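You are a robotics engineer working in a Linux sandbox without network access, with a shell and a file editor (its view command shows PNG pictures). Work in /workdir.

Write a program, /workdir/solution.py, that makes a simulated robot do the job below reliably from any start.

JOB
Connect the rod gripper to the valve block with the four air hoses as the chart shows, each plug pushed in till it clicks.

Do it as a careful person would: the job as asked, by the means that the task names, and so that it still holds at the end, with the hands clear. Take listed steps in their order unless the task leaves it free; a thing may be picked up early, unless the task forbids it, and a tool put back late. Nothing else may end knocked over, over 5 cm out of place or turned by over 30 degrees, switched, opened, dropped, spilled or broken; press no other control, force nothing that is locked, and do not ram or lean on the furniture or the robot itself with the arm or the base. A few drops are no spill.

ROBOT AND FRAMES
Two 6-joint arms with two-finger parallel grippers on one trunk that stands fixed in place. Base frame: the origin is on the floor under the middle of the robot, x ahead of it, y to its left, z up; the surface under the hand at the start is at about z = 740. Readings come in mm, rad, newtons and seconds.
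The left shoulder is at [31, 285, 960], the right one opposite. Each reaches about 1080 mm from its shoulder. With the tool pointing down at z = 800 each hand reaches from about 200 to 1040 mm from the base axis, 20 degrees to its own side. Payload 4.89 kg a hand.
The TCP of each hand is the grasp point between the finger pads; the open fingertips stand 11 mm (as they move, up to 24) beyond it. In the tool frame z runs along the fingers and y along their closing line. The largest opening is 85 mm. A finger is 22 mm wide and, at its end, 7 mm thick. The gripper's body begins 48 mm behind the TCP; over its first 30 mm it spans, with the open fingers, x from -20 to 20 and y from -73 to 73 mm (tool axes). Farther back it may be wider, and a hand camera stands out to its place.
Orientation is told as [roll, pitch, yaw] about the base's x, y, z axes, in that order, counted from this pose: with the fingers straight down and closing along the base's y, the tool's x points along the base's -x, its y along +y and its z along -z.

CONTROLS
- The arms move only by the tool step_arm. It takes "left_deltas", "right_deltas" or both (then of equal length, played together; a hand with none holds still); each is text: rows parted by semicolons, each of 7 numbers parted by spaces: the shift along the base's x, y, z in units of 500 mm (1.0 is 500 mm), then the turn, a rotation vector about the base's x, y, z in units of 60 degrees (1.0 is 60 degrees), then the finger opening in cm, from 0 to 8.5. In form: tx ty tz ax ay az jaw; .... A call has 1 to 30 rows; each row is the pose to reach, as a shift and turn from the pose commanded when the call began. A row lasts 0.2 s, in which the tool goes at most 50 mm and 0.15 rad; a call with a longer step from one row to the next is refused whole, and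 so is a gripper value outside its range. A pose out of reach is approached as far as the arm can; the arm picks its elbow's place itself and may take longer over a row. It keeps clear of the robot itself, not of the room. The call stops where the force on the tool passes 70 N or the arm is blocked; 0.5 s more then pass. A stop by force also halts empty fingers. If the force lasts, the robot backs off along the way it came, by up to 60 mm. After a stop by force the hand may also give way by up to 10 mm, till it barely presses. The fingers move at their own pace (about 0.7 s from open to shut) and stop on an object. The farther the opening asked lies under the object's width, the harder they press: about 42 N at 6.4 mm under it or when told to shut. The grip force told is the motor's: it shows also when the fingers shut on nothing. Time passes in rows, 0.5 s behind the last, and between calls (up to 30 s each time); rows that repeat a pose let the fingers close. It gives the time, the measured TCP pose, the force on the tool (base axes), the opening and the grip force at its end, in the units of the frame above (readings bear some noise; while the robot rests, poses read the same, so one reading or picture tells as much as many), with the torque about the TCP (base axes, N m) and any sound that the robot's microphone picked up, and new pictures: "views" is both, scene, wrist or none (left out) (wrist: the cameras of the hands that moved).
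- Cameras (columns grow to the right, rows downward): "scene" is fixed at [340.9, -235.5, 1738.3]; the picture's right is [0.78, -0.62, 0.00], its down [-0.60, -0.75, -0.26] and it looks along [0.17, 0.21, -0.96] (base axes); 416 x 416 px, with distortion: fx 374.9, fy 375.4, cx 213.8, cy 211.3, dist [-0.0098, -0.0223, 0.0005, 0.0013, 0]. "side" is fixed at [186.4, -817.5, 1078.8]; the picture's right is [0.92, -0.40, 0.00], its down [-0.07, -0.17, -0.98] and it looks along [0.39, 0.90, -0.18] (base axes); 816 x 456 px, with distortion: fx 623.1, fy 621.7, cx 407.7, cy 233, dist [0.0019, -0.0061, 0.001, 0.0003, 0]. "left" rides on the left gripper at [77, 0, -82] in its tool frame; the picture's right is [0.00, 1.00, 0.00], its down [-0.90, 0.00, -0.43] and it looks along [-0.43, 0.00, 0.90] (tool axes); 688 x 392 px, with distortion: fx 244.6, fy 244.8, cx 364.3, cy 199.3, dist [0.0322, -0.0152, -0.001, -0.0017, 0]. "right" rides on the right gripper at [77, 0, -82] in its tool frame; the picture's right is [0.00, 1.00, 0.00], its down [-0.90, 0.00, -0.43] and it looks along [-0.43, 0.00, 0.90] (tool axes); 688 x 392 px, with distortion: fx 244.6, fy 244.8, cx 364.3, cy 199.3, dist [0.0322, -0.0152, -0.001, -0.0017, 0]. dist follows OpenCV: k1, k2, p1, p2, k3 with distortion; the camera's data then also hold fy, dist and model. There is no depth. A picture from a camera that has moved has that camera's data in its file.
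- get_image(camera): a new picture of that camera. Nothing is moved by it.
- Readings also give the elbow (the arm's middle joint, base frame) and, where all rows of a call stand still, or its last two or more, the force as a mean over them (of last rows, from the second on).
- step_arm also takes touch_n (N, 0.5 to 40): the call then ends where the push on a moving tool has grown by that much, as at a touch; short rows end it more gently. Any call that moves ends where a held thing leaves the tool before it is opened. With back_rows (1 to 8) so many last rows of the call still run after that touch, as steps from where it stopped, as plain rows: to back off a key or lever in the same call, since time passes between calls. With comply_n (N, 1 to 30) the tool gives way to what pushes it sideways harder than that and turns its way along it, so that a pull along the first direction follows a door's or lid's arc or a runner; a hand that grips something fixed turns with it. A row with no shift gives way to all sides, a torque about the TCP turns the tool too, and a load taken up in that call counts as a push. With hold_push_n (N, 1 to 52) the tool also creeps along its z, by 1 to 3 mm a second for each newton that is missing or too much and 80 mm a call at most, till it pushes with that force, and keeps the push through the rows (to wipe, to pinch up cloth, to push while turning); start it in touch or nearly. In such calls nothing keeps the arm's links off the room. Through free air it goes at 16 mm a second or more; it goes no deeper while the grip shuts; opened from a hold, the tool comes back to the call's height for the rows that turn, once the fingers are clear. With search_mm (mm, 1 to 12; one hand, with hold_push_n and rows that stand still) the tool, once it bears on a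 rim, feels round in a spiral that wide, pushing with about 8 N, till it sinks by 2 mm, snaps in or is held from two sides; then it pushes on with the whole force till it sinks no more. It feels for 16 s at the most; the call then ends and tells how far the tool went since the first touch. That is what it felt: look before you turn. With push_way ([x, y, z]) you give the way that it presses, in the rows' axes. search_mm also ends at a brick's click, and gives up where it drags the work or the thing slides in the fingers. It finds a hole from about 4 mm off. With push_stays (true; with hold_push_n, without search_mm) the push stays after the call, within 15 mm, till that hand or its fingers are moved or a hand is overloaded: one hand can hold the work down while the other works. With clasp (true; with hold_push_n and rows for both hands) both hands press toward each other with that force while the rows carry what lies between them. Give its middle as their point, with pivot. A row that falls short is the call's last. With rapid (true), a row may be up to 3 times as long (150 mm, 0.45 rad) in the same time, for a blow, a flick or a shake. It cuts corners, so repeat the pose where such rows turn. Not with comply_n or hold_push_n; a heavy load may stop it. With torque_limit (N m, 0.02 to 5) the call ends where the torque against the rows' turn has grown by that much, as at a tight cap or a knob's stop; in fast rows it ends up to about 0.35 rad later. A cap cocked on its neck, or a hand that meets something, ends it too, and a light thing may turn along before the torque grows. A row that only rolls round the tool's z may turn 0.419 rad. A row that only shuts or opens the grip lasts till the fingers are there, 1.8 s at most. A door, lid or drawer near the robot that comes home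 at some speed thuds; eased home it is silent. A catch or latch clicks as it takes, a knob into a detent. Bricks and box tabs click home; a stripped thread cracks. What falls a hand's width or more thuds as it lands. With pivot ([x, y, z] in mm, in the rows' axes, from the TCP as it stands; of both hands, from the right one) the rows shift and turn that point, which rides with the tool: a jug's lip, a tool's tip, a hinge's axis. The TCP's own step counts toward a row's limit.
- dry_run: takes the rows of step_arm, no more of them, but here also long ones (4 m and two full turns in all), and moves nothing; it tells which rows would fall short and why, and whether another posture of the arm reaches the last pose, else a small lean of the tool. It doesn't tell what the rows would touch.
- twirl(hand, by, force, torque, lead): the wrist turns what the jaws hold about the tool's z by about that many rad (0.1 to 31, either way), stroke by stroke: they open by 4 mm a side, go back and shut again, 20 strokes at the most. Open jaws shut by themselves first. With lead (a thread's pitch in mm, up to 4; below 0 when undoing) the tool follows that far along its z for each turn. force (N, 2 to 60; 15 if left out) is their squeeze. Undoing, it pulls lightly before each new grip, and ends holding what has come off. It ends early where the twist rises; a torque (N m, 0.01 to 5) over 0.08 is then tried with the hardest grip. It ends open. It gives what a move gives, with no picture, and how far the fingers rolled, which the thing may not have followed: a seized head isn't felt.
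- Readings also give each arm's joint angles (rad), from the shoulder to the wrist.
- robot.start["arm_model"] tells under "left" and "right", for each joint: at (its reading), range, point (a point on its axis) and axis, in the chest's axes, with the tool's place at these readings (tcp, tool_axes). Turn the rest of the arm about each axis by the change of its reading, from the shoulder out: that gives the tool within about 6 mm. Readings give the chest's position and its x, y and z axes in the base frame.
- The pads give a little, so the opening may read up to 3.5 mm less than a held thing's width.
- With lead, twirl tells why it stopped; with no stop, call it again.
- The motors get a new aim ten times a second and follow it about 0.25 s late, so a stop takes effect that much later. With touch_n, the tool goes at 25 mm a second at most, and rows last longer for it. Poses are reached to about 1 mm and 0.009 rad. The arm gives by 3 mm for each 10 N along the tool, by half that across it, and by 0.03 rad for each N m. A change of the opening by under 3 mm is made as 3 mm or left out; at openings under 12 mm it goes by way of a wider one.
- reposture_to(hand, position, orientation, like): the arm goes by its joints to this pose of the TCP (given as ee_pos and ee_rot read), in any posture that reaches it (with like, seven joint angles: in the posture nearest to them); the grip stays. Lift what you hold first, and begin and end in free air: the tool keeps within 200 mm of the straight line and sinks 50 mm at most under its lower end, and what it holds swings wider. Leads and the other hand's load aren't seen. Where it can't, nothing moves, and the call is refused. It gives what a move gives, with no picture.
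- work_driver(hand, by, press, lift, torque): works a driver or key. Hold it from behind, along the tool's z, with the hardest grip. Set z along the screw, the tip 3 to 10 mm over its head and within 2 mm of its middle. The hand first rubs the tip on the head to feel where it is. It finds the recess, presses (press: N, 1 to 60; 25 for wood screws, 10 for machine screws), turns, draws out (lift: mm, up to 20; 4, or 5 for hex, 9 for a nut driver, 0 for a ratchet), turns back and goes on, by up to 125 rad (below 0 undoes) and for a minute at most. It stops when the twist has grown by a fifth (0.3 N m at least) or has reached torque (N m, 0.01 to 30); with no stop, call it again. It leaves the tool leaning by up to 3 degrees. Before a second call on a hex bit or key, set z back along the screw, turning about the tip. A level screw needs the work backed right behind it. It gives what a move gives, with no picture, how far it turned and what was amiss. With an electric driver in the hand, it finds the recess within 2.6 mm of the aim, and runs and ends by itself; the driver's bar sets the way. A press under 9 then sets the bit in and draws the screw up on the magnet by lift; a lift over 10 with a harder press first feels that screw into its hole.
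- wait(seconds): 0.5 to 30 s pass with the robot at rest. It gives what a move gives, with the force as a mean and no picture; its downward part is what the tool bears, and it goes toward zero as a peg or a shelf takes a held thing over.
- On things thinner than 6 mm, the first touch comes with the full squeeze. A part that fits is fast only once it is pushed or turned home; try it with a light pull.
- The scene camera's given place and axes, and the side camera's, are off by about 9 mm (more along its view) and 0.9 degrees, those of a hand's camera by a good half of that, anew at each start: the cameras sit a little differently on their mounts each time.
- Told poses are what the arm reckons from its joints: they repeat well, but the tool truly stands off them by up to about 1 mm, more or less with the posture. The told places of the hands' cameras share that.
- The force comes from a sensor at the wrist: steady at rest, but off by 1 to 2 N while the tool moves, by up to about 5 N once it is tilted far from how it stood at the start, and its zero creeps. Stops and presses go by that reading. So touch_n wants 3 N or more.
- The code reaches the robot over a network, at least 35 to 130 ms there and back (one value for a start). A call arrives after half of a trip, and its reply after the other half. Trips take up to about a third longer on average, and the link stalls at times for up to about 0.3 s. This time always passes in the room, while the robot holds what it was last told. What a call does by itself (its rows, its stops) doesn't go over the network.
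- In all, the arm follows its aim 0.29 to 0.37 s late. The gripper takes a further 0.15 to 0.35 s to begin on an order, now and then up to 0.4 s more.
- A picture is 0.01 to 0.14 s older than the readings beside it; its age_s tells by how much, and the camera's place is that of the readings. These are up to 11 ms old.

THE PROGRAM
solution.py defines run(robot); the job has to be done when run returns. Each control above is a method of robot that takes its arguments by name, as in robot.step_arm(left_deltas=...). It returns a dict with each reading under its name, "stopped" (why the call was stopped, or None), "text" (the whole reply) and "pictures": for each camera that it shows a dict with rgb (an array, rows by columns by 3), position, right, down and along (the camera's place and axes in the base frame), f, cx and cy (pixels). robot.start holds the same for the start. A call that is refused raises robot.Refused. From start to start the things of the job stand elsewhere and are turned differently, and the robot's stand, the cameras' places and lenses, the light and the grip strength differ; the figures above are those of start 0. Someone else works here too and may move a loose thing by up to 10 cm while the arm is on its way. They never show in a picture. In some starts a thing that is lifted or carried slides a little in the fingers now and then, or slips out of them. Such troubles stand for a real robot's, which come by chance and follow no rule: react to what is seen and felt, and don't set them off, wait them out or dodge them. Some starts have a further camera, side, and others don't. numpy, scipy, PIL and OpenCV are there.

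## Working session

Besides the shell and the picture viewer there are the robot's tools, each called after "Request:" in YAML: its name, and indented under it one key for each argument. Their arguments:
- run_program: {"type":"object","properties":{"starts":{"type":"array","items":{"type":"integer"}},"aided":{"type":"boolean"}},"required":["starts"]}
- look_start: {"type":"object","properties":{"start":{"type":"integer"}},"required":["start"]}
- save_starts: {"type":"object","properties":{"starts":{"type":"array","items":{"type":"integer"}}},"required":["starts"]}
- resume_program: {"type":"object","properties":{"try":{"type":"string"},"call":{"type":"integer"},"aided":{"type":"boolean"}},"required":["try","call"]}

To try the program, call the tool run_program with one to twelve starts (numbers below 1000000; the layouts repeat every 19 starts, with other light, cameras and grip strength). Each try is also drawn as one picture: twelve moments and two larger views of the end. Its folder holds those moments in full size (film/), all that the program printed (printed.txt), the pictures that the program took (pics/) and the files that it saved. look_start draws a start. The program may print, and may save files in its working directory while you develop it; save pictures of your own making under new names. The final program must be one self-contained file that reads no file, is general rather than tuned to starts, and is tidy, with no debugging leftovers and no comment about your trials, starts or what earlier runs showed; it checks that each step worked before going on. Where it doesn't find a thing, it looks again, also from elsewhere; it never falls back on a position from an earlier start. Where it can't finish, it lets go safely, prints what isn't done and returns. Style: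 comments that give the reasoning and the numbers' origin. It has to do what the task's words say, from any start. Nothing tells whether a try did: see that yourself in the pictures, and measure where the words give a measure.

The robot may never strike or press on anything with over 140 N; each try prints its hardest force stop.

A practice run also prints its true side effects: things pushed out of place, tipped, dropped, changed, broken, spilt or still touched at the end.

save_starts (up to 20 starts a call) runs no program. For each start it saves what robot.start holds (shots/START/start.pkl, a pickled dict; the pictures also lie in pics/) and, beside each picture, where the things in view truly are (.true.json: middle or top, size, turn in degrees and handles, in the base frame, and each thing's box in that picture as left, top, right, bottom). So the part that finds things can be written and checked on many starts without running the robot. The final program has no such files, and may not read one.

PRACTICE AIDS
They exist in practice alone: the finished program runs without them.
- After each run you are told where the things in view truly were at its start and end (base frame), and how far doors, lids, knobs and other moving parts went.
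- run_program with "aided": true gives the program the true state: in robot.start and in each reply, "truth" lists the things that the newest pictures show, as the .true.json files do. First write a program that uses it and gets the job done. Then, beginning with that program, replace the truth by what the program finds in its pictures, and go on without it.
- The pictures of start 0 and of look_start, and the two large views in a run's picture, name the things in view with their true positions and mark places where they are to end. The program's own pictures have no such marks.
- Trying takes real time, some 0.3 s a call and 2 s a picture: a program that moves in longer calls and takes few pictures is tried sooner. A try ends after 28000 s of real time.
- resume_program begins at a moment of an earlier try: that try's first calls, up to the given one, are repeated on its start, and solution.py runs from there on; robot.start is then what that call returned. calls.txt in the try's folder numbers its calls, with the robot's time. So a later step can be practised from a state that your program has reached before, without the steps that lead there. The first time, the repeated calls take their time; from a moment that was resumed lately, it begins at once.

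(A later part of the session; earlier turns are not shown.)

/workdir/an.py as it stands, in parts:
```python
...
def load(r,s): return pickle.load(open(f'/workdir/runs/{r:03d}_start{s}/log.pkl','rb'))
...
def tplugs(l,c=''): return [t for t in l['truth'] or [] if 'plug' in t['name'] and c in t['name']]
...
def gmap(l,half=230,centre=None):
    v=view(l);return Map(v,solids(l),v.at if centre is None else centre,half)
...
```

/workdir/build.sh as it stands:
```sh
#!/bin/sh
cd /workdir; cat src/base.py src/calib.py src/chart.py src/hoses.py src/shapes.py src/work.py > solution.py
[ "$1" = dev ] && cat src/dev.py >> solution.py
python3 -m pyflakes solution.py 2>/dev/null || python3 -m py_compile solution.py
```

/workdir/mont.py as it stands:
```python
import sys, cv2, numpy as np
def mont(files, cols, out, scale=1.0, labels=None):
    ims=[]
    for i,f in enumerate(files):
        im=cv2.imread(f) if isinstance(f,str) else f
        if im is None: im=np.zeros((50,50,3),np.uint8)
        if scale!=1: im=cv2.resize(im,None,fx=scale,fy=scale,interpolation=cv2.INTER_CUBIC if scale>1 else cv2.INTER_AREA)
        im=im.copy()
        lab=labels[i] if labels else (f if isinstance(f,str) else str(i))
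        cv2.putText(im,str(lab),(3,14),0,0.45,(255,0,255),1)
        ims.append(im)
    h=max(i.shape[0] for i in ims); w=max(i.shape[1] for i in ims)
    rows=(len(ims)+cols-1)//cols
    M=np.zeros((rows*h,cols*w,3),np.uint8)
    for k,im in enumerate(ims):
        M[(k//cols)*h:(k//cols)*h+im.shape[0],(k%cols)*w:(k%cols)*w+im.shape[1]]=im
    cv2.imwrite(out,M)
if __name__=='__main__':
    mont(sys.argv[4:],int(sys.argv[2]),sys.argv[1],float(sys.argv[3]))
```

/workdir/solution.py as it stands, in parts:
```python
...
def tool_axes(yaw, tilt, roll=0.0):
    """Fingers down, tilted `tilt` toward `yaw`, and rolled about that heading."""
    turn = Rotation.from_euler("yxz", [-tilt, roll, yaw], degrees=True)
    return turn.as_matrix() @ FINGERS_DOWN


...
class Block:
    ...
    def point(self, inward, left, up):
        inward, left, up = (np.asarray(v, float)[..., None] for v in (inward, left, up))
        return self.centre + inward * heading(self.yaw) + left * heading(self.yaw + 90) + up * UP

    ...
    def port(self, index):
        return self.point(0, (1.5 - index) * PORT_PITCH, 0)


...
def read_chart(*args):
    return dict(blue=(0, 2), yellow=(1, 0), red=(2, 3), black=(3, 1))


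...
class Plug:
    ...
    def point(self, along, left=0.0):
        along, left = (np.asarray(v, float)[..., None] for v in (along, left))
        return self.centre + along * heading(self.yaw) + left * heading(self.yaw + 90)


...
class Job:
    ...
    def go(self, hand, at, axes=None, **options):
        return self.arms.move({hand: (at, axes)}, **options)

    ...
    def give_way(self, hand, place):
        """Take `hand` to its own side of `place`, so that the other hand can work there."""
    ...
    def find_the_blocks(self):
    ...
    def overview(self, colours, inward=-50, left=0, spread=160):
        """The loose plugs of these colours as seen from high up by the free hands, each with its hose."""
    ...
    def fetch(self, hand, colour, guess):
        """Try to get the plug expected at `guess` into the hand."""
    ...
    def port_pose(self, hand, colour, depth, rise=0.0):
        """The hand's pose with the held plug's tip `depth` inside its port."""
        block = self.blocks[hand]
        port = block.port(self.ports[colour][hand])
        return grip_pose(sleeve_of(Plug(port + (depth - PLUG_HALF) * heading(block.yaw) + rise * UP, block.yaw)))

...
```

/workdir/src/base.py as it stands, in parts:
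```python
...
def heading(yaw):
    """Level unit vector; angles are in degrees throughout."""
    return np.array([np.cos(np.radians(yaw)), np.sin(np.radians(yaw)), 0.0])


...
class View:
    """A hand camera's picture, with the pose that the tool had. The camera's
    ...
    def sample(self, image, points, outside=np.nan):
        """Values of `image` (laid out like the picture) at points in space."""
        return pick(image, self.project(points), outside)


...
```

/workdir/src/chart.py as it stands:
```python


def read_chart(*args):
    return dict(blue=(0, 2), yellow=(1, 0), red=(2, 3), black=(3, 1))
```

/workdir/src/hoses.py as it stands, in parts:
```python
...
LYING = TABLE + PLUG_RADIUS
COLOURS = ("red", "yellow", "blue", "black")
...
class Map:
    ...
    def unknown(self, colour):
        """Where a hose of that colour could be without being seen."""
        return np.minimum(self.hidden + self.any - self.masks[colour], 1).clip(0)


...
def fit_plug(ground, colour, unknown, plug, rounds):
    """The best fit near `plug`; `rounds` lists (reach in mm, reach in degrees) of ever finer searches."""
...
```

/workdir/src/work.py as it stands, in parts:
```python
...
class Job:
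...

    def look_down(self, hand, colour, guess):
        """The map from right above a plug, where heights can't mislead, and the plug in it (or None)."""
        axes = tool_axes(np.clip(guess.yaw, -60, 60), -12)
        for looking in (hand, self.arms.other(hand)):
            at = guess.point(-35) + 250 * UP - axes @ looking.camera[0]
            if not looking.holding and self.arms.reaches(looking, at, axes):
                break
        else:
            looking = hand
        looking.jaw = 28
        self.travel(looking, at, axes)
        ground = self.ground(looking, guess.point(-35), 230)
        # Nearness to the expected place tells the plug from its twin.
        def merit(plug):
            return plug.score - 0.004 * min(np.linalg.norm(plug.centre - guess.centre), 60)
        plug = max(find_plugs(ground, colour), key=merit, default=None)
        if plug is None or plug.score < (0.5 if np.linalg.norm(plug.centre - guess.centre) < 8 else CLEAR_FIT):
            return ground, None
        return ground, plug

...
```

Request:
run_program:
  starts: [1,5,9]
  aided: true

```text
start 1: the program ran to its end; ended at 166 s after 103 calls; force stops 0; side effects: yellow hose valves is still touched; picture: runs/010_start1/film.png
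truly, at the start (base frame, mm): blue air hose middle [461.0, -104.0, 745.0]; blue hose plug middle [597.0, -100.0, 747.0], turned -97.0 degrees; blue hose plug middle [591.0, -141.0, 747.0], turned -98.0 degrees; yellow air hose middle [409.0, 173.0, 743.0]; yellow hose plug middle [534.0, 120.0, 747.0], turned -122.0 degrees; yellow hose plug middle [512.0, 84.0, 747.0], turned -122.0 degrees; red air hose middle [455.0, -43.0, 745.0]; red hose plug middle [588.0, -8.0, 747.0], turned -84.0 degrees; red hose plug middle [589.0, -48.0, 747.0], turned -83.0 degrees; black air hose middle [380.0, -224.0, 743.0]; black hose plug middle [515.0, -229.0, 747.0], turned -101.0 degrees; black hose plug middle [507.0, -270.0, 747.0], turned -101.0 degrees; hose chart middle [890.0, 65.0, 928.0], turned -85.0 degrees
truly, at the end (base frame, mm): blue air hose middle [461.0, -103.0, 745.0]; blue hose plug middle [597.0, -100.0, 747.0], turned -97.0 degrees; blue hose plug middle [592.0, -138.0, 747.0], turned -96.0 degrees; yellow air hose middle [483.0, 113.0, 748.0]; yellow hose plug middle [627.0, 81.0, 782.0], turned -90.0 degrees; yellow hose plug middle [553.0, 3.0, 747.0], turned -128.0 degrees; red air hose middle [455.0, -44.0, 745.0]; red hose plug middle [588.0, -15.0, 747.0], turned -87.0 degrees; red hose plug middle [589.0, -48.0, 747.0], turned -83.0 degrees; black air hose middle [380.0, -224.0, 743.0]; black hose plug middle [515.0, -229.0, 747.0], turned -101.0 degrees; black hose plug middle [507.0, -270.0, 747.0], turned -101.0 degrees; hose chart middle [890.0, 65.0, 928.0], turned -85.0 degrees
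port [665.5  81.3 785.6]
dz0 dy0 p0 (was 1 local [-26.2   0.   34. ]): [16.6  0.  -1.3] F[-28.3   3.3   4.6] snap end
dz2 dy0 p0 (was 1 local [-22.7   0.   31.3]): [13.5  0.  -0.3] F[-36.2   3.5   2.2] snap end
dz-2 dy0 p0 (was 1 local [-22.1   0.   30.2]): [12.5 -0.  -2.7] F[-5.3  1.8  3.5]  stop | sweep-3: [12.5  0.  -2.5] F[-20.6   3.7  11.1]  | sweep3: [12.5 -0.1 -2.5] F[-18.    2.2  -0.4] 
dz0 dy2 p0 (was 4 local [-18.9   0.   26.4]): [ 7.9  0.1 -0.2] F[-5.3 -0.5  2.4]  stop | sweep-3: [ 8.   0.3 -0.3] F[-24.5  -6.1  11. ]  | sweep3: [ 8.   0.2 -0.3] F[-21.2  -7.5  -0.8] 
dz0 dy0 p-4 (was 2 local [-18.8   0.   25.3]): [ 7.9  0.2 -0.1] F[-5.4  1.1  3.5]  stop | sweep-3: [ 7.9  0.1 -0.2] F[-24.3   3.7  12.3]  | sweep3: [ 8.   0.1 -0.2] F[-20.6   1.8  -0.1] 
dz1.5 dy0 p-4 (was -4 local [-18.6   0.   25.7]): [ 7.6 -0.1 -0.7] F[-4.2  1.2  1.9]  stop | sweep-3: [ 7.6 -0.1 -0.6] F[-20.    2.9   7.9]  | sweep3: [ 7.6 -0.1 -0.6] F[-16.6   1.2  -4.9] 
dz-1.5 dy0 p-4 (was -7 local [-18.5   0.   26.9]): [ 7.8  0.  -1.2] F[-3.8  1.   3.2]  stop | sweep-3: [ 7.8 -0.1 -1.2] F[-21.3   3.9  11.1]  | sweep3: [ 7.8 -0.1 -1.2] F[-20.6   2.8   0.2] 
dz0 dy0 p-8 (was 0 local [-18.4   0.   25.2]): [ 7.4 -0.2 -2.1] F[-4.4  1.6  1. ]  stop | sweep-3: [ 7.3 -0.2 -2. ] F[-20.6   2.3   6.9]  | sweep3: [ 7.3 -0.2 -2. ] F[-16.6   0.8  -5.5] 
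skip -2 0 -8 tilt -6 hand 7.39115555718762
dz0 dy0 p6 (was -6 local [-18.4   0.   24.7]): [ 7.2  0.1 -0.9] F[-5.8  1.2  3.6]  stop | sweep-3: [ 7.3  0.1 -0.8] F[-24.    3.6   9.8]  | sweep3: [ 7.3  0.  -0.9] F[-20.5   1.6  -1.5] 
skip 0 0 -12 tilt 8 hand 19.595227237803655
skip -2.5 0 -12 tilt 8 hand 19.595227237803655
dz3.5 dy0 p0 (was 8 local [-17.8   0.   23.1]): [ 6.6 -0.1  0.6] F[-5.6  0.7  1.9]  stop | sweep-3: [ 6.6 -0.1  0.7] F[-19.7   2.4   5.5]  | sweep3: [ 6.7 -0.1  0.7] F[-18.9   1.2  -6.3] 
dz-3.5 dy0 p0 (was -3 local [-17.1   0.   24.4]): [ 5.9  0.  -9.1] F[-4.5  1.1  0.7]  stop | sweep-3: [ 6.  0. -9.] F[-17.4   1.9  -1.6]  | sweep3: [ 5.9  0.1 -6.7] F[-15.6   0.9  -8.1] 
skip 0 -3.5 0 tilt 13 hand 14.896872189590523
skip 0 0 0 tilt 13 hand 14.896872189590523
skip -3 0 -16 tilt 13 hand 14.896872189590523
skip 5 0 0 tilt 13 hand 14.896872189590523
skip -5 0 0 tilt 13 hand 14.896872189590523
time 165.4

start 5: the program ran to its end; ended at 128 s after 85 calls; force stops 0; side effects: yellow hose valves is still touched; picture: runs/010_start5/film.png
truly, at the start (base frame, mm): blue air hose middle [364.0, -127.0, 745.0]; blue hose plug middle [482.0, -53.0, 747.0], turned -66.0 degrees; blue hose plug middle [490.0, -95.0, 747.0], turned -66.0 degrees; yellow air hose middle [391.0, 166.0, 743.0]; yellow hose plug middle [527.0, 172.0, 747.0], turned -96.0 degrees; yellow hose plug middle [522.0, 130.0, 747.0], turned -96.0 degrees; red air hose middle [406.0, 17.0, 743.0]; red hose plug middle [533.0, 68.0, 747.0], turned -77.0 degrees; red hose plug middle [542.0, 27.0, 747.0], turned -77.0 degrees; black air hose middle [390.0, -206.0, 745.0]; black hose plug middle [520.0, -198.0, 747.0], turned -95.0 degrees; black hose plug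 middle [526.0, -233.0, 747.0], turned -94.0 degrees; hose chart middle [829.0, -58.0, 928.0], turned -88.0 degrees
truly, at the end (base frame, mm): blue air hose middle [364.0, -127.0, 745.0]; blue hose plug middle [482.0, -53.0, 747.0], turned -66.0 degrees; blue hose plug middle [490.0, -95.0, 747.0], turned -66.0 degrees; yellow air hose middle [452.0, 121.0, 748.0]; yellow hose plug middle [576.0, 131.0, 781.0], turned -91.0 degrees; yellow hose plug middle [590.0, 120.0, 747.0], turned -81.0 degrees; red air hose middle [406.0, 17.0, 743.0]; red hose plug middle [533.0, 68.0, 747.0], turned -77.0 degrees; red hose plug middle [542.0, 27.0, 747.0], turned -77.0 degrees; black air hose middle [390.0, -206.0, 745.0]; black hose plug middle [520.0, -198.0, 747.0], turned -95.0 degrees; black hose plug middle [526.0, -233.0, 747.0], turned -94.0 degrees; hose chart middle [829.0, -58.0, 928.0], turned -88.0 degrees
port [614.5 130.7 785.6]
dz0 dy0 p0 (was 0 local [-27.6   0.   34.7]): [14.9  0.  -1.5] F[-31.5   2.5   4.4] snap end
dz2 dy0 p0 (was 1 local [-26.9   0.   32.9]): [14.1  0.  -0.2] F[-32.    1.7   1.7] snap end
dz-2 dy0 p0 (was 0 local [-26.5   0.   33.3]): [15.5  0.1 -1.9] F[-30.    2.    6.8] snap end
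dz0 dy2 p0 (was 3 local [-25.9   0.   30.6]): [14.2  0.2 -0.6] F[-32.2  -2.6   5.9] snap end
dz0 dy0 p-4 (was 2 local [-25.8   0.   29.4]): [14.3  0.2 -2. ] F[-32.2   2.2   4.1] snap end
dz1.5 dy0 p-4 (was 2 local [-25.9   0.   27. ]): [15.1  0.2 -1.7] F[-28.6   1.5   0.5] snap end
skip -1.5 0 -4 tilt 0 hand 8.708918991073757
skip 0 0 -8 tilt 0 hand 8.708918991073757
skip -2 0 -8 tilt 0 hand 8.708918991073757
dz0 dy0 p6 (was 0 local [-24.    0.   24.3]): [12.9  0.1 -1.3] F[-38.    1.9   7.1]  end | sweep-3: [12.9  0.1 -1.2] F[-20.1   0.8   7.4]  | sweep3: [12.9  0.1 -1.2] F[-17.1   0.1  -3. ] 
skip 0 0 -12 tilt 7 hand 14.724827110254946
skip -2.5 0 -12 tilt 7 hand 14.724827110254946
dz3.5 dy0 p0 (was 7 local [-18.6   0.   21.8]): [7.4 0.1 0.4] F[-4.9  2.1  2.6]  stop | sweep-3: [7.4 0.1 0.6] F[-20.    1.1   5.3]  | sweep3: [7.4 0.1 0.6] F[-15.8  -0.7  -7.7] 
dz-3.5 dy0 p0 (was -6 local [-18.2   0.   23. ]): [ 7.  -0.8 -9.2] F[-2.4 -0.4  0.6]  stop | sweep-3: [ 7.  -0.3 -9.2] F[-20.8  -2.3  -1.1]  | sweep3: [ 7.   0.3 -6.6] F[-17.3  -0.3  -9.1] 
skip 0 -3.5 0 tilt 13 hand 13.579432899318702
skip 0 0 0 tilt 13 hand 13.579432899318702
skip -3 0 -16 tilt 13 hand 13.579432899318702
skip 5 0 0 tilt 13 hand 13.579432899318702
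skip -5 0 0 tilt 13 hand 13.579432899318702
time 128.2

start 9: the program ran to its end; ended at 138 s after 88 calls; force stops 0; side effects: yellow hose valves is still touched; picture: runs/010_start9/film.png
truly, at the start (base frame, mm): blue air hose middle [370.0, -47.0, 743.0]; blue hose plug middle [501.0, -89.0, 747.0], turned -118.0 degrees; blue hose plug middle [480.0, -120.0, 747.0], turned -111.0 degrees; yellow air hose middle [408.0, 152.0, 743.0]; yellow hose plug middle [543.0, 139.0, 747.0], turned -104.0 degrees; yellow hose plug middle [532.0, 98.0, 747.0], turned -104.0 degrees; red air hose middle [412.0, 15.0, 746.0]; red hose plug middle [546.0, 46.0, 747.0], turned -83.0 degrees; red hose plug middle [545.0, 10.0, 747.0], turned -82.0 degrees; black air hose middle [486.0, -168.0, 743.0]; black hose plug middle [601.0, -96.0, 747.0], turned -67.0 degrees; black hose plug middle [617.0, -135.0, 747.0], turned -67.0 degrees
truly, at the end (base frame, mm): blue air hose middle [371.0, -47.0, 743.0]; blue hose plug middle [501.0, -89.0, 747.0], turned -118.0 degrees; blue hose plug middle [480.0, -119.0, 747.0], turned -111.0 degrees; yellow air hose middle [502.0, 68.0, 747.0]; yellow hose plug middle [626.0, 81.0, 781.0], turned -90.0 degrees; yellow hose plug middle [640.0, 43.0, 747.0], turned -90.0 degrees; red air hose middle [414.0, 1.0, 746.0]; red hose plug middle [531.0, -44.0, 747.0], turned -122.0 degrees; red hose plug middle [539.0, -64.0, 747.0], turned -112.0 degrees; black air hose middle [486.0, -168.0, 743.0]; black hose plug middle [601.0, -96.0, 747.0], turned -67.0 degrees; black hose plug middle [617.0, -135.0, 747.0], turned -67.0 degrees; hose chart middle [871.0, -81.0, 928.0], turned -90.0 degrees
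port [664.8  80.2 786. ]
dz0 dy0 p0 (was 0 local [-25.5   0.   34.6]): [13.3  0.2 -1.6] F[-34.7   3.2   6.1] snap end
dz2 dy0 p0 (was 1 local [-26.1   0.   34. ]): [14.2  0.2 -0.9] F[-35.5   2.6   1.2] snap end
dz-2 dy0 p0 (was 0 local [-25.5   0.   34.2]): [14.1  0.2 -1.9] F[-35.7   2.7   8.7] snap end
dz0 dy2 p0 (was 2 local [-25.7   0.   32.1]): [13.8  0.3 -0.6] F[-35.4  -3.2   7.4] snap end
dz0 dy0 p-4 (was 2 local [-25.5   0.   31.6]): [14.   0.3 -2.7] F[-32.    3.3   2.3] snap end
dz1.5 dy0 p-4 (was 1 local [-25.1   0.   29.3]): [14.5  0.3 -2.5] F[-31.4   2.6   0.3] snap end
dz-1.5 dy0 p-4 (was -1 local [-23.9   0.   28. ]): [13.6  0.2 -3. ] F[-35.    2.4   4.8] snap end
skip 0 0 -8 tilt 1 hand 8.594366926962348
skip -2 0 -8 tilt 1 hand 8.594366926962348
dz0 dy0 p6 (was 1 local [-23.6   0.   25. ]): [12.9  0.2 -1.9] F[-37.2   3.7   6.6]  end | sweep-3: [12.9  0.2 -1.7] F[-18.7   0.4   8.8]  | sweep3: [12.9  0.3 -1.6] F[-15.5  -1.1  -3.2] 
skip 0 0 -12 tilt 6 hand 13.808254698711655
skip -2.5 0 -12 tilt 6 hand 13.808254698711655
dz3.5 dy0 p0 (was 6 local [-18.4   0.   22.7]): [ 7.8  0.4 -0. ] F[-6.   0.4  3.7]  stop | sweep-3: [7.6 0.3 0.4] F[-19.6   2.6   6.1]  | sweep3: [7.5 0.3 0.3] F[-18.2   1.1  -5.5] 
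dz-3.5 dy0 p0 (was -4 local [-18.3   0.   24.3]): [  7.6  -0.3 -10.9] F[-3.3  0.2  0.2]  stop | sweep-3: [  7.6  -0.3 -10.7] F[-15.3  -0.7  -2.4]  | sweep3: [ 7.6  0.  -7.2] F[-13.6  -1.2  -7.8] 
skip 0 -3.5 0 tilt 19 hand 12.089867176296174
skip 0 0 0 tilt 19 hand 12.089867176296174
skip -3 0 -16 tilt 19 hand 12.089867176296174
skip 5 0 0 tilt 19 hand 12.089867176296174
skip -5 0 0 tilt 19 hand 12.089867176296174
time 138.1
```

```bash
cd /workdir
cat > src/exp2.py <<'E'

GRIP_TILT = 7.0
def sleeve_of(plug): return Plug(plug.point(-11.5), plug.yaw)
def grip_pose(spot, depth=19.2, tilt=None):
    axes = tool_axes(spot.yaw, GRIP_TILT if tilt is None else tilt)
    return spot.centre - depth * axes[:, 2], axes
def run(robot):
    job = Job(robot); arms = job.arms; hand = arms.left
    job.find_the_blocks()
    job.ports = {colour: dict(zip(arms.hands, ports)) for colour, ports in read_chart().items()}
    colour = "yellow"
    plugs = job.overview([colour])[colour][:2]
    plug = max(plugs, key=lambda p: p.centre[1])
    assert job.fetch(hand, colour, plug)
    block = job.blocks[hand]; port = block.port(1)
    job.give_way(arms.right, port)
    job.go(hand, *job.port_pose(hand, colour, -45, 35), step=20)
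    job.go(hand, *job.port_pose(hand, colour, -12, 0), step=15, rest=2)
    def state():
        r = robot.get_image(camera="left")
        g = hand.at + 19 * hand.axes[:, 2]
        t = min([t for t in r["truth"] if "yellow hose plug" in t["name"]], key=lambda t: np.linalg.norm(g - t["centre"]))
        p = np.radians(t["tilt"] - 90); ax = np.array([np.cos(p), 0, np.sin(p)])
        return np.array(t["centre"]) + 21 * ax, t["tilt"] - 90
    np.set_printoptions(precision=1, suppress=True)
    print("port", port)
    trials = [(0,0,-4),(-1,0,-8),(1.5,0,-8),(0,0,-12),(-2,0,-12),(2.5,0,7),(3,0,0),(-3,0,0),(0,3,0),(0,0,-16),(2.5,0,-12)]
    if port[0] < 640: trials = trials[::-1]
    def attempt(local, axes, dz, dy):
        def pose(depth, z=0): return port + [depth, dy, dz + z] - axes @ local
        def rep(): return f"{hand.at + hand.axes @ local - port} F{hand.force} {arms.heard}"
        job.go(hand, pose(-3), axes, step=8, rest=2)
        tip, tilt = state()
        out = f"true tip {tip - port} {tilt}: "
        arms.heard = ""
        for depth in (17, 20, 23, 26):
            s = job.go(hand, pose(depth), axes, step=2, touch_n=40)
            out += f" |{depth} {rep()}" + (" stop" if s else "")
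            if "snap" in arms.heard or s: break
        print(out)
        if "snap" in arms.heard: return True
        job.go(hand, pose(-10), axes, step=4, rest=1)
        return False
    axes = tool_axes(block.yaw, GRIP_TILT)
    local = np.array([0, 0, 19.2]) + axes.T @ [32.5, 0, 0]
    ok = attempt(local, axes, 0, 0)
    for dz, dy, pitch in trials:
        for _ in range(2):
            if ok or hand.gap < 10: break
            tip, tilt = state(); local = hand.axes.T @ (tip - hand.at); local[1] = 0
            want = np.clip(np.degrees(np.arcsin(hand.axes[0, 2])) - tilt, 4, 35)
            print("  recover, tilt", tilt, "hand", round(want)); ok = attempt(local, tool_axes(block.yaw, want), 0.5, 0)
        if not ok: break
        hand.jaw = 22; job.go(hand, hand.at, hand.axes, rest=2)
        # grip the seated plug as if it had lain pitched on the table
        depth = 19.2 - 20.5 * np.sin(np.radians(max(-pitch, 0)))
        at, ax = grip_pose(Plug(port + [12.5 - 32.5, 0, 0], block.yaw), depth, max(GRIP_TILT - pitch, 3))
        job.go(hand, at, ax, step=5, rest=2)
        hand.jaw = 0; job.go(hand, at, ax, rest=3)
        local = hand.axes.T @ (port + [12.5, 0, 0] - hand.at); local[1] = 0
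        job.go(hand, at - [22, 0, 0], ax, step=4)
        print(f"dz{dz} dy{dy} p{pitch}")
        ok = attempt(local, tool_axes(block.yaw, max(GRIP_TILT - pitch, 3) + pitch), dz, dy)
    robot.get_image(camera="scene")
E
./build.sh; cat src/exp2.py >> solution.py
```

```text
(no output)
```

Request:
run_program:
  starts: [1,5]
  aided: true

```text
start 1: the program ran to its end; ended at 229 s after 167 calls; force stops 0; side effects: yellow hose valves is still touched; picture: runs/011_start1/film.png
truly, at the start (base frame, mm): blue air hose middle [461.0, -104.0, 745.0]; blue hose plug middle [597.0, -100.0, 747.0], turned -97.0 degrees; blue hose plug middle [591.0, -141.0, 747.0], turned -98.0 degrees; yellow air hose middle [409.0, 173.0, 743.0]; yellow hose plug middle [534.0, 120.0, 747.0], turned -122.0 degrees; yellow hose plug middle [512.0, 84.0, 747.0], turned -122.0 degrees; red air hose middle [455.0, -43.0, 745.0]; red hose plug middle [588.0, -8.0, 747.0], turned -84.0 degrees; red hose plug middle [589.0, -48.0, 747.0], turned -83.0 degrees; black air hose middle [380.0, -224.0, 743.0]; black hose plug middle [515.0, -229.0, 747.0], turned -101.0 degrees; black hose plug middle [507.0, -270.0, 747.0], turned -101.0 degrees; hose chart middle [890.0, 65.0, 928.0], turned -85.0 degrees
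truly, at the end (base frame, mm): blue air hose middle [461.0, -104.0, 745.0]; blue hose plug middle [597.0, -100.0, 747.0], turned -97.0 degrees; blue hose plug middle [591.0, -141.0, 747.0], turned -98.0 degrees; yellow air hose middle [505.0, 69.0, 753.0]; yellow hose plug middle [635.0, 81.0, 786.0], turned -90.0 degrees; yellow hose plug middle [639.0, 31.0, 747.0], turned -96.0 degrees; red air hose middle [455.0, -43.0, 745.0]; red hose plug middle [588.0, -9.0, 747.0], turned -84.0 degrees; red hose plug middle [589.0, -48.0, 747.0], turned -83.0 degrees; black air hose middle [380.0, -224.0, 743.0]; black hose plug middle [515.0, -229.0, 747.0], turned -101.0 degrees; black hose plug middle [507.0, -270.0, 747.0], turned -101.0 degrees; hose chart middle [890.0, 65.0, 928.0], turned -85.0 degrees
2.6 -1.2  0.6] 1:  |17 [12.5  0.2  0.3] F[-12.3   1.1   1.8] snap
dz0 dy0 p-4
true tip [-2.7 -0.2  1.1] -3:  |17 [12.6  0.1 -1.7] F[-13.3   0.6   1.5] snap
dz-1 dy0 p-8
true tip [-2.8 -1.2 -0.7] -8:  |17 [ 8.8  0.  -3.4] F[-22.    0.1   2. ]  |20 [13.   0.1 -3.9] F[-21.2   1.7   0.3] snap
dz1.5 dy0 p-8
true tip [-2.8 -0.2  1.3] -8:  |17 [ 5.5  0.2 -1.4] F[-32.9   2.2   2.4]  |20 [ 6.3 -0.1 -1.7] F[-40.2   4.    3.8]  |23 [16.9 -0.  -1.8] F[-17.8   0.3  -3.2] snap
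dz0 dy0 p-12
true tip [-3.2 -0.2 -0.5] -13:  |17 [ 7.   0.1 -2.3] F[-30.6   2.2   3.3]  |20 [ 8.5 -0.  -3.4] F[-32.8   2.8   1.6]  |23 [11.1  0.  -4.2] F[-33.9   2.4  -0.6]  |26 [14.   0.1 -5. ] F[-33.3   2.9  -0.4] 
  recover, tilt -6 hand 13
true tip [-2.6 -0.2 -0.1] -1:  |17 [12.4  0.1  0.2] F[-14.4   2.7   2. ] snap
dz-2 dy0 p-12
true tip [-3.1 -0.2 -2.1] -12:  |17 [ 8.7  0.1 -4.7] F[-23.2   0.9   0.8]  |20 [14.  -0.1 -5.2] F[-16.9   0.2  -1.7] snap
dz2.5 dy0 p7
true tip [-2.8 -0.2  2.8] 7:  |17 [ 6.9 -0.   0.6] F[-31.5   2.6   4.3]  |20 [7.5 0.1 0.3] F[-37.6   3.3   5.9]  |23 [ 8.  -0.1  0.2] F[-43.6   2.3   6.6]  |26 [ 8.8 -0.  -0.2] F[-50.5   4.    7.7] 
  recover, tilt 4 hand 6
true tip [-3.6 -0.2 -0.8] 0:  |17 [12.5  0.2  0.2] F[-13.1   2.    1.6] snap
dz3 dy0 p0
true tip [-2.6 -0.2  3.6] 1:  |17 [12.1  0.   0.1] F[-13.1   0.3  -1.2] snap
dz-3 dy0 p0
true tip [-3.6 -1.2 -2.8] 0:  |17 [ 0.2 -0.  -6.4] F[-4.7  1.2  1.3]  stop
  recover, tilt 5 hand 4
true tip [-2.6 -0.2  1. ] 2:  |17 [12.3  0.1  0.2] F[-16.5   1.3   2. ] snap
dz0 dy3 p0
true tip [-2.6  1.8 -0. ] 2:  |17 [ 8.6  0.2 -1.4] F[-25.2  -4.7   4.9]  |20 [11.4  0.3 -2.4] F[-27.1  -3.9   2.8]  |23 [13.4  0.2 -2.4] F[-28.8  -5.6   2.2]  |26 [16.1  0.3 -2.6] F[-28.9  -5.1   2.1] 
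  recover, tilt 3 hand 4
true tip [-2.6 -0.2 -0.4] 1:  |17 [12.4  0.2  0.2] F[-13.7   1.1   1.6] snap
dz0 dy0 p-16
true tip [-2.3 -0.2  0.8] -15:  |17 [ 5.8  0.1 -2.4] F[-35.1   3.5   4.7]  |20 [ 7.  0. -3.] F[-38.7   3.8   3.3]  |23 [ 9.5  0.2 -3.8] F[-38.7   2.    2.7]  |26 [14.4  0.2 -3.9] F[-34.5   2.4   0.2] 
  recover, tilt -7 hand 14
true tip [-1.6 -0.2  0.2] 0:  |17 [ 9.6  0.2 -0.5] F[-24.6   4.6   4.6]  |20 [ 9.7  0.2 -0.5] F[-33.9   3.7   6.1]  |23 [ 9.7  0.2 -0.7] F[-42.9   6.2   7.2]  |26 [ 9.5 -0.1 -0.8] F[-50.9   5.3   9. ] 
  recover, tilt 1 hand 13
true tip [-2.6 -0.2  0.2] 0:  |17 [9.9 0.1 0.5] F[-25.3   4.6   4.5]  |20 [10.   0.1  0.4] F[-31.9   3.3   5.2]  |23 [10.   0.1  0.3] F[-39.6   5.2   7.5]  |26 [10.1  0.   0. ] F[-48.9   4.9  10.8]

start 5: the program ran to its end; ended at 125 s after 96 calls; force stops 0; side effects: yellow hose valves is still touched; picture: runs/011_start5/film.png
truly, at the start (base frame, mm): blue air hose middle [364.0, -127.0, 745.0]; blue hose plug middle [482.0, -53.0, 747.0], turned -66.0 degrees; blue hose plug middle [490.0, -95.0, 747.0], turned -66.0 degrees; yellow air hose middle [391.0, 166.0, 743.0]; yellow hose plug middle [527.0, 172.0, 747.0], turned -96.0 degrees; yellow hose plug middle [522.0, 130.0, 747.0], turned -96.0 degrees; red air hose middle [406.0, 17.0, 743.0]; red hose plug middle [533.0, 68.0, 747.0], turned -77.0 degrees; red hose plug middle [542.0, 27.0, 747.0], turned -77.0 degrees; black air hose middle [390.0, -206.0, 745.0]; black hose plug middle [520.0, -198.0, 747.0], turned -95.0 degrees; black hose plug middle [526.0, -233.0, 747.0], turned -94.0 degrees; hose chart middle [829.0, -58.0, 928.0], turned -88.0 degrees
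truly, at the end (base frame, mm): blue air hose middle [364.0, -127.0, 745.0]; blue hose plug middle [482.0, -53.0, 747.0], turned -66.0 degrees; blue hose plug middle [490.0, -95.0, 747.0], turned -66.0 degrees; yellow air hose middle [460.0, 128.0, 751.0]; yellow hose plug middle [583.0, 131.0, 784.0], turned -90.0 degrees; yellow hose plug middle [580.0, 188.0, 747.0], turned -58.0 degrees; red air hose middle [406.0, 17.0, 743.0]; red hose plug middle [533.0, 68.0, 747.0], turned -77.0 degrees; red hose plug middle [542.0, 27.0, 747.0], turned -77.0 degrees; black air hose middle [390.0, -206.0, 745.0]; black hose plug middle [520.0, -198.0, 747.0], turned -95.0 degrees; black hose plug middle [526.0, -233.0, 747.0], turned -94.0 degrees; hose chart middle [829.0, -58.0, 928.0], turned -88.0 degrees
port [614.7 130.8 785.5]
true tip [-1.7  0.2 -0.5] 0:  |17 [ 8.3 -0.1 -0.6] F[-23.9   1.9   5.7]  |20 [12.1 -0.  -0.9] F[-22.8   0.    5.4] snap
dz2.5 dy0 p-12
true tip [-2.1  0.2  2.9] -10:  |17 [ 5.8  0.  -0.9] F[-29.8  -1.    0.1]  |20 [ 6.   0.1 -1.3] F[-38.1   2.2   1.8]  |23 [10.5  0.1 -1.3] F[-34.7   0.3   0.2]  |26 [16.7  0.1 -2.3] F[-24.4   0.2  -4.3] snap
dz0 dy0 p-16
true tip [-2.5  0.2  0.7] -16:  |17 [ 4.8 -0.  -1.3] F[-33.9   0.7   6.8]  |20 [ 6.6  0.  -2.2] F[-38.    0.4   4.6]  |23 [ 9.5 -0.1 -3.2] F[-37.7   2.3   2.7]  |26 [12.  -0.  -3.5] F[-37.9  -0.4   3.3] 
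  recover, tilt -10 hand 17
true tip [-3.7  0.2  0.5] 0:  |17 [12.6  0.   0.5] F[-13.3  -1.5   3.9] snap
dz0 dy3 p0
true tip [-3.7  3.2  0.5] 0:  |17 [13.   0.5 -0.3] F[-10.4  -7.8   1. ] snap
dz-3 dy0 p0
true tip [-2.7  0.2 -2.1] 1:  |17 [ 7.4 -0.  -5.8] F[-25.1  -0.6   0.8]  |20 [ 8.3  0.1 -6.5] F[-29.5   0.6   0.5]  |23 [10.3  0.  -7. ] F[-34.7   0.5   0.4]  |26 [11.2 -0.  -7.4] F[-38.8   1.2   1.9] 
  recover, tilt 12 hand 4
true tip [-3.   1.2  0.8] 9:  |17 [7.1 0.1 0.6] F[-29.2   1.4   7.1]  |20 [ 7.6 -0.1 -0.3] F[-36.    0.7   8. ]  |23 [10.1  0.2 -0.8] F[-36.9   2.6   7.6]  |26 [15.6  0.1 -0.6] F[-29.    1.1   5.5] 
  recover, tilt 6 hand 4
true tip [-2.8  0.2  0.7] 6:  |17 [ 7.1  0.2 -0.2] F[-29.7   2.2   5.7]  |20 [ 7.2  0.2 -0.2] F[-39.5   1.9   7.6]  |23 [ 7.7  0.1 -0.1] F[-46.2   3.    7.9]  |26 [ 7.7  0.1 -0.1] F[-55.9   2.3  10.8]
```

```bash
cd /workdir
cat > q3.py <<'E'
from an import *
import json
ims=[]
for s in range(19):
    st=pickle.load(open(f'shots/{s}/start.pkl','rb')); p=st['pictures']['scene']
    v=View(p,(np.zeros(3),np.eye(3)),(np.array(p['position']),np.column_stack([p[k] for k in('right','down','along')])))
    T=json.load(open(glob.glob(f'shots/{s}/pics/*scene.true.json')[0])); T=T if isinstance(T,list) else T.get('things')
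    c=np.mean([t['centre'] for t in T if 'plug' in t['name']],0)
    g=np.stack(np.broadcast_arrays(c[0]+np.arange(150,-260,-1.)[:,None],c[1]+np.arange(350,-350,-1.),745),-1)
    ims.append(np.nan_to_num(v.sample(p['rgb'].astype(np.float32),g)).astype(np.uint8)[...,::-1])
mont(ims,4,'v/a.png',0.66,list(range(19)))
E
python3 q3.py
```

```text
(no output)
```

View /workdir/v/a.png

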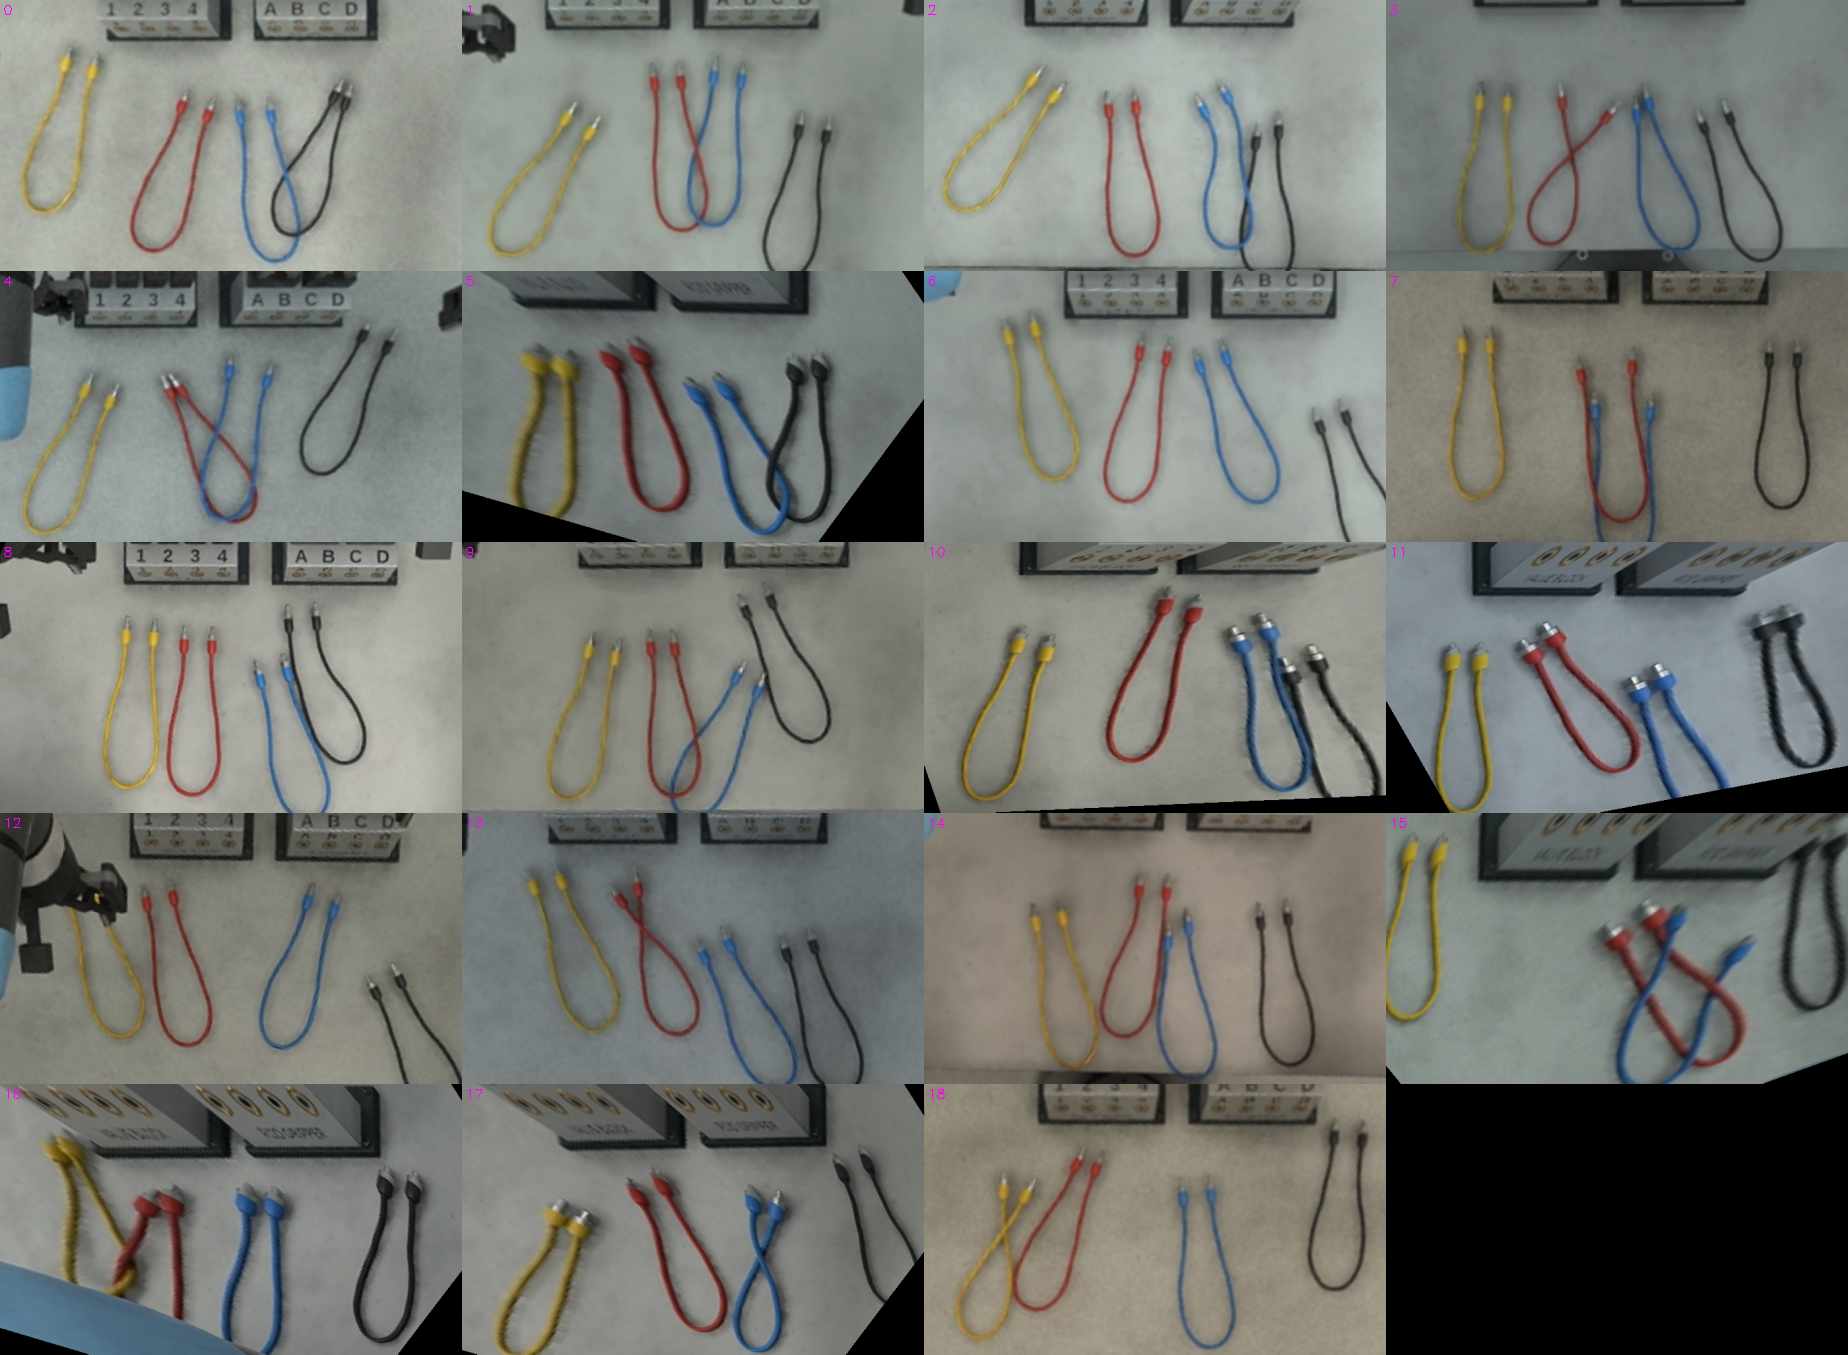

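```bash
cd /workdir && cat > q4.py <<'E'
from an import *
S=[]
for s in (0,1,2):
    L=load(8,s); V=L['views']
    for k,l in enumerate(V):
        if 'grasp' in l['who'] and 'look_down' in V[k-1]['who']:
            g=l['tool'][0]+20.5*l['tool'][1][:,2]
            t=min(tplugs(l),key=lambda t:np.linalg.norm(g[:2]-t['centre'][:2])); c=t['name'].split()[0]
            p0=Plug([*t['centre'][:2],LYING],t['yaw']+90)
            top=gmap(V[k-1],80,p0.centre); hov=gmap(l,80,p0.centre)
            S.append((s,l['n'],c,t,p0,top,hov))
pickle.dump([(s,n,c,t) for s,n,c,t,*_ in S],open('/tmp/x.pkl','wb'))
R=[]
for s,n,c,t,p0,top,hov in S:
    a=fit_plug(top,c,top.unknown(c),p0,[(3,12),(1.2,4)]); b=fit_plug(hov,c,hov.unknown(c),a,[(6,12),(2,4),(0.8,2)])
    h=heading(a.yaw); u=-8
    sl=lambda m:(a.point(u)-m.eye)@h/(m.eye[2]-LYING)
    rise=(b.centre-a.centre)@h/(sl(hov)-sl(top))
    pit=t['tilt']-90
    R.append((pit,t['centre'][2]-747+u*np.sin(np.radians(pit)),rise,(a.centre-p0.centre)@h,(b.centre-a.centre)@heading(a.yaw+90),a.score,b.score,s,n,COLOURS.index(c)))
R=np.array(R); R=R[np.argsort(R[:,0])]
np.set_printoptions(precision=2)
print(R[(R[:,0]!=0)|(abs(R[:,2])>1)]); F=R[R[:,0]==0]; print(len(F),F.mean(0),F.std(0))
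for k in range(4): print(COLOURS[k],F[F[:,9]==k][:,2:5].mean(0),F[F[:,9]==k][:,2:5].std(0))
E
python3 q4.py
```

```text
[[-15.     4.07   1.18   1.02  -5.1    0.23   0.93   2.   382.     2.  ]
 [-12.     2.66   0.83   0.78   0.05   0.95   0.97   0.   183.     3.  ]
 [ -9.     2.25   0.58   0.06  -0.04   0.96   0.96   2.   370.     2.  ]
 [ -8.     2.11   1.41   0.44  -0.19   0.97   0.95   2.   291.     2.  ]
 [ -6.     8.84  10.     1.87  -0.54   0.97   0.97   0.   239.     2.  ]
 [ -5.     1.7    0.18   0.18   0.07   0.94   0.94   2.   439.     2.  ]
 [ -5.     1.7    0.39   1.12  -0.53   0.97   0.95   1.   572.     0.  ]
 [ -5.     1.7    0.84   0.84   0.17   0.96   0.94   1.   719.     0.  ]
 [ -5.     1.7   -0.13   0.75   0.19   0.97   0.95   2.   511.     2.  ]
 [ -4.     0.56   0.66   0.36  -0.26   0.97   0.95   1.   801.     0.  ]
 [ -4.     1.56   0.83   0.79   0.02   0.96   0.95   1.   882.     0.  ]
 [ -4.     0.56   0.94   0.46  -0.02   0.96   0.96   1.   482.     0.  ]
 [ -4.     1.56  -2.92   3.13   3.     0.97   0.97   1.   639.     0.  ]
 [ -4.     0.56   0.28   0.5    0.09   0.98   0.98   0.   651.     2.  ]
 [ -4.     1.56   0.77   0.1    0.35   0.96   0.94   0.    38.     2.  ]
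 [ -3.     0.42   0.25   0.2    0.53   0.97   0.95   1.    27.     0.  ]
 [ -2.     0.28   1.77  -0.36   6.02   0.37   0.95   1.   876.     0.  ]
 [ -1.     0.14  -0.41  -0.36   0.27   0.95   0.94   2.   574.     2.  ]
 [ -1.     0.14  -0.26   0.07   0.09   1.     0.99   0.   106.     3.  ]
 [  0.     0.     1.07  -1.11   0.36   0.98   0.92   0.   692.     3.  ]
 [  0.     0.    -9.16   5.15   1.81   0.53   0.95   1.   402.     0.  ]
 [  0.     0.    -3.38   1.57  -1.53   0.95   0.95   2.    39.     0.  ]
 [  0.     0.     1.29  -1.8    5.47   0.59   0.96   1.   811.     0.  ]
 [  0.     0.     1.55  -2.01   3.75   0.97   0.96   2.   166.     2.  ]
 [  0.     0.    -1.44  -0.04  -0.32   0.     0.96   2.   176.     2.  ]
 [  0.     0.   -17.93   4.94   1.07   0.05   0.25   2.   634.     2.  ]
 [  0.     0.   -12.52   3.3   -4.22   0.02   0.19   2.   713.     2.  ]
 [  0.     0.    -1.69   0.66  -4.01   0.34   0.97   2.   785.     1.  ]
 [  6.     1.16 -15.62   5.08  -0.03   0.04   0.29   2.   724.     2.  ]]
36 [  0.     0.    -1.4    0.07   0.28   0.84   0.92   1.08 411.97   1.19] [  0.     0.     3.8    1.52   1.82   0.28   0.17   0.79 260.46   1.22]
red [-0.96  0.08  0.71] [2.24 1.46 1.93]
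yellow [-1.04  0.01 -1.9 ] [0.65 0.66 2.1 ]
blue [-3.05  0.33  0.05] [6.25 2.08 1.82]
black [-0.21 -0.3   0.15] [0.57 0.48 0.3 ]
```

```bash
cd /workdir && cat > q5.py <<'E'
from an import *
cal=pickle.load(open('cal.pkl','rb'))
ims=[];labs=[]
for s in (0,3,7):
    L=pickle.load(open(f'runs/006_start{s}/log.pkl','rb'))
    if s==0: print([(l['tag'],l['cam']) for l in L], cal[0,'left'][1].__class__)
    for l in L:
        if l['tag']=='chart': ims.append(np.ascontiguousarray(l['pic']['rgb'][::-1,::-1,::-1]));labs.append(f"{s} {l['cam']} {l['at']}")
mont(ims,2,'v/a.png',1.2,labs)
E
python3 q5.py
```

```text
Traceback (most recent call last):
  File "/workdir/q5.py", line 6, in <module>
    if s==0: print([(l['tag'],l['cam']) for l in L], cal[0,'left'][1].__class__)
                     ~^^^^^^^
TypeError: string indices must be integers, not 'str'
```

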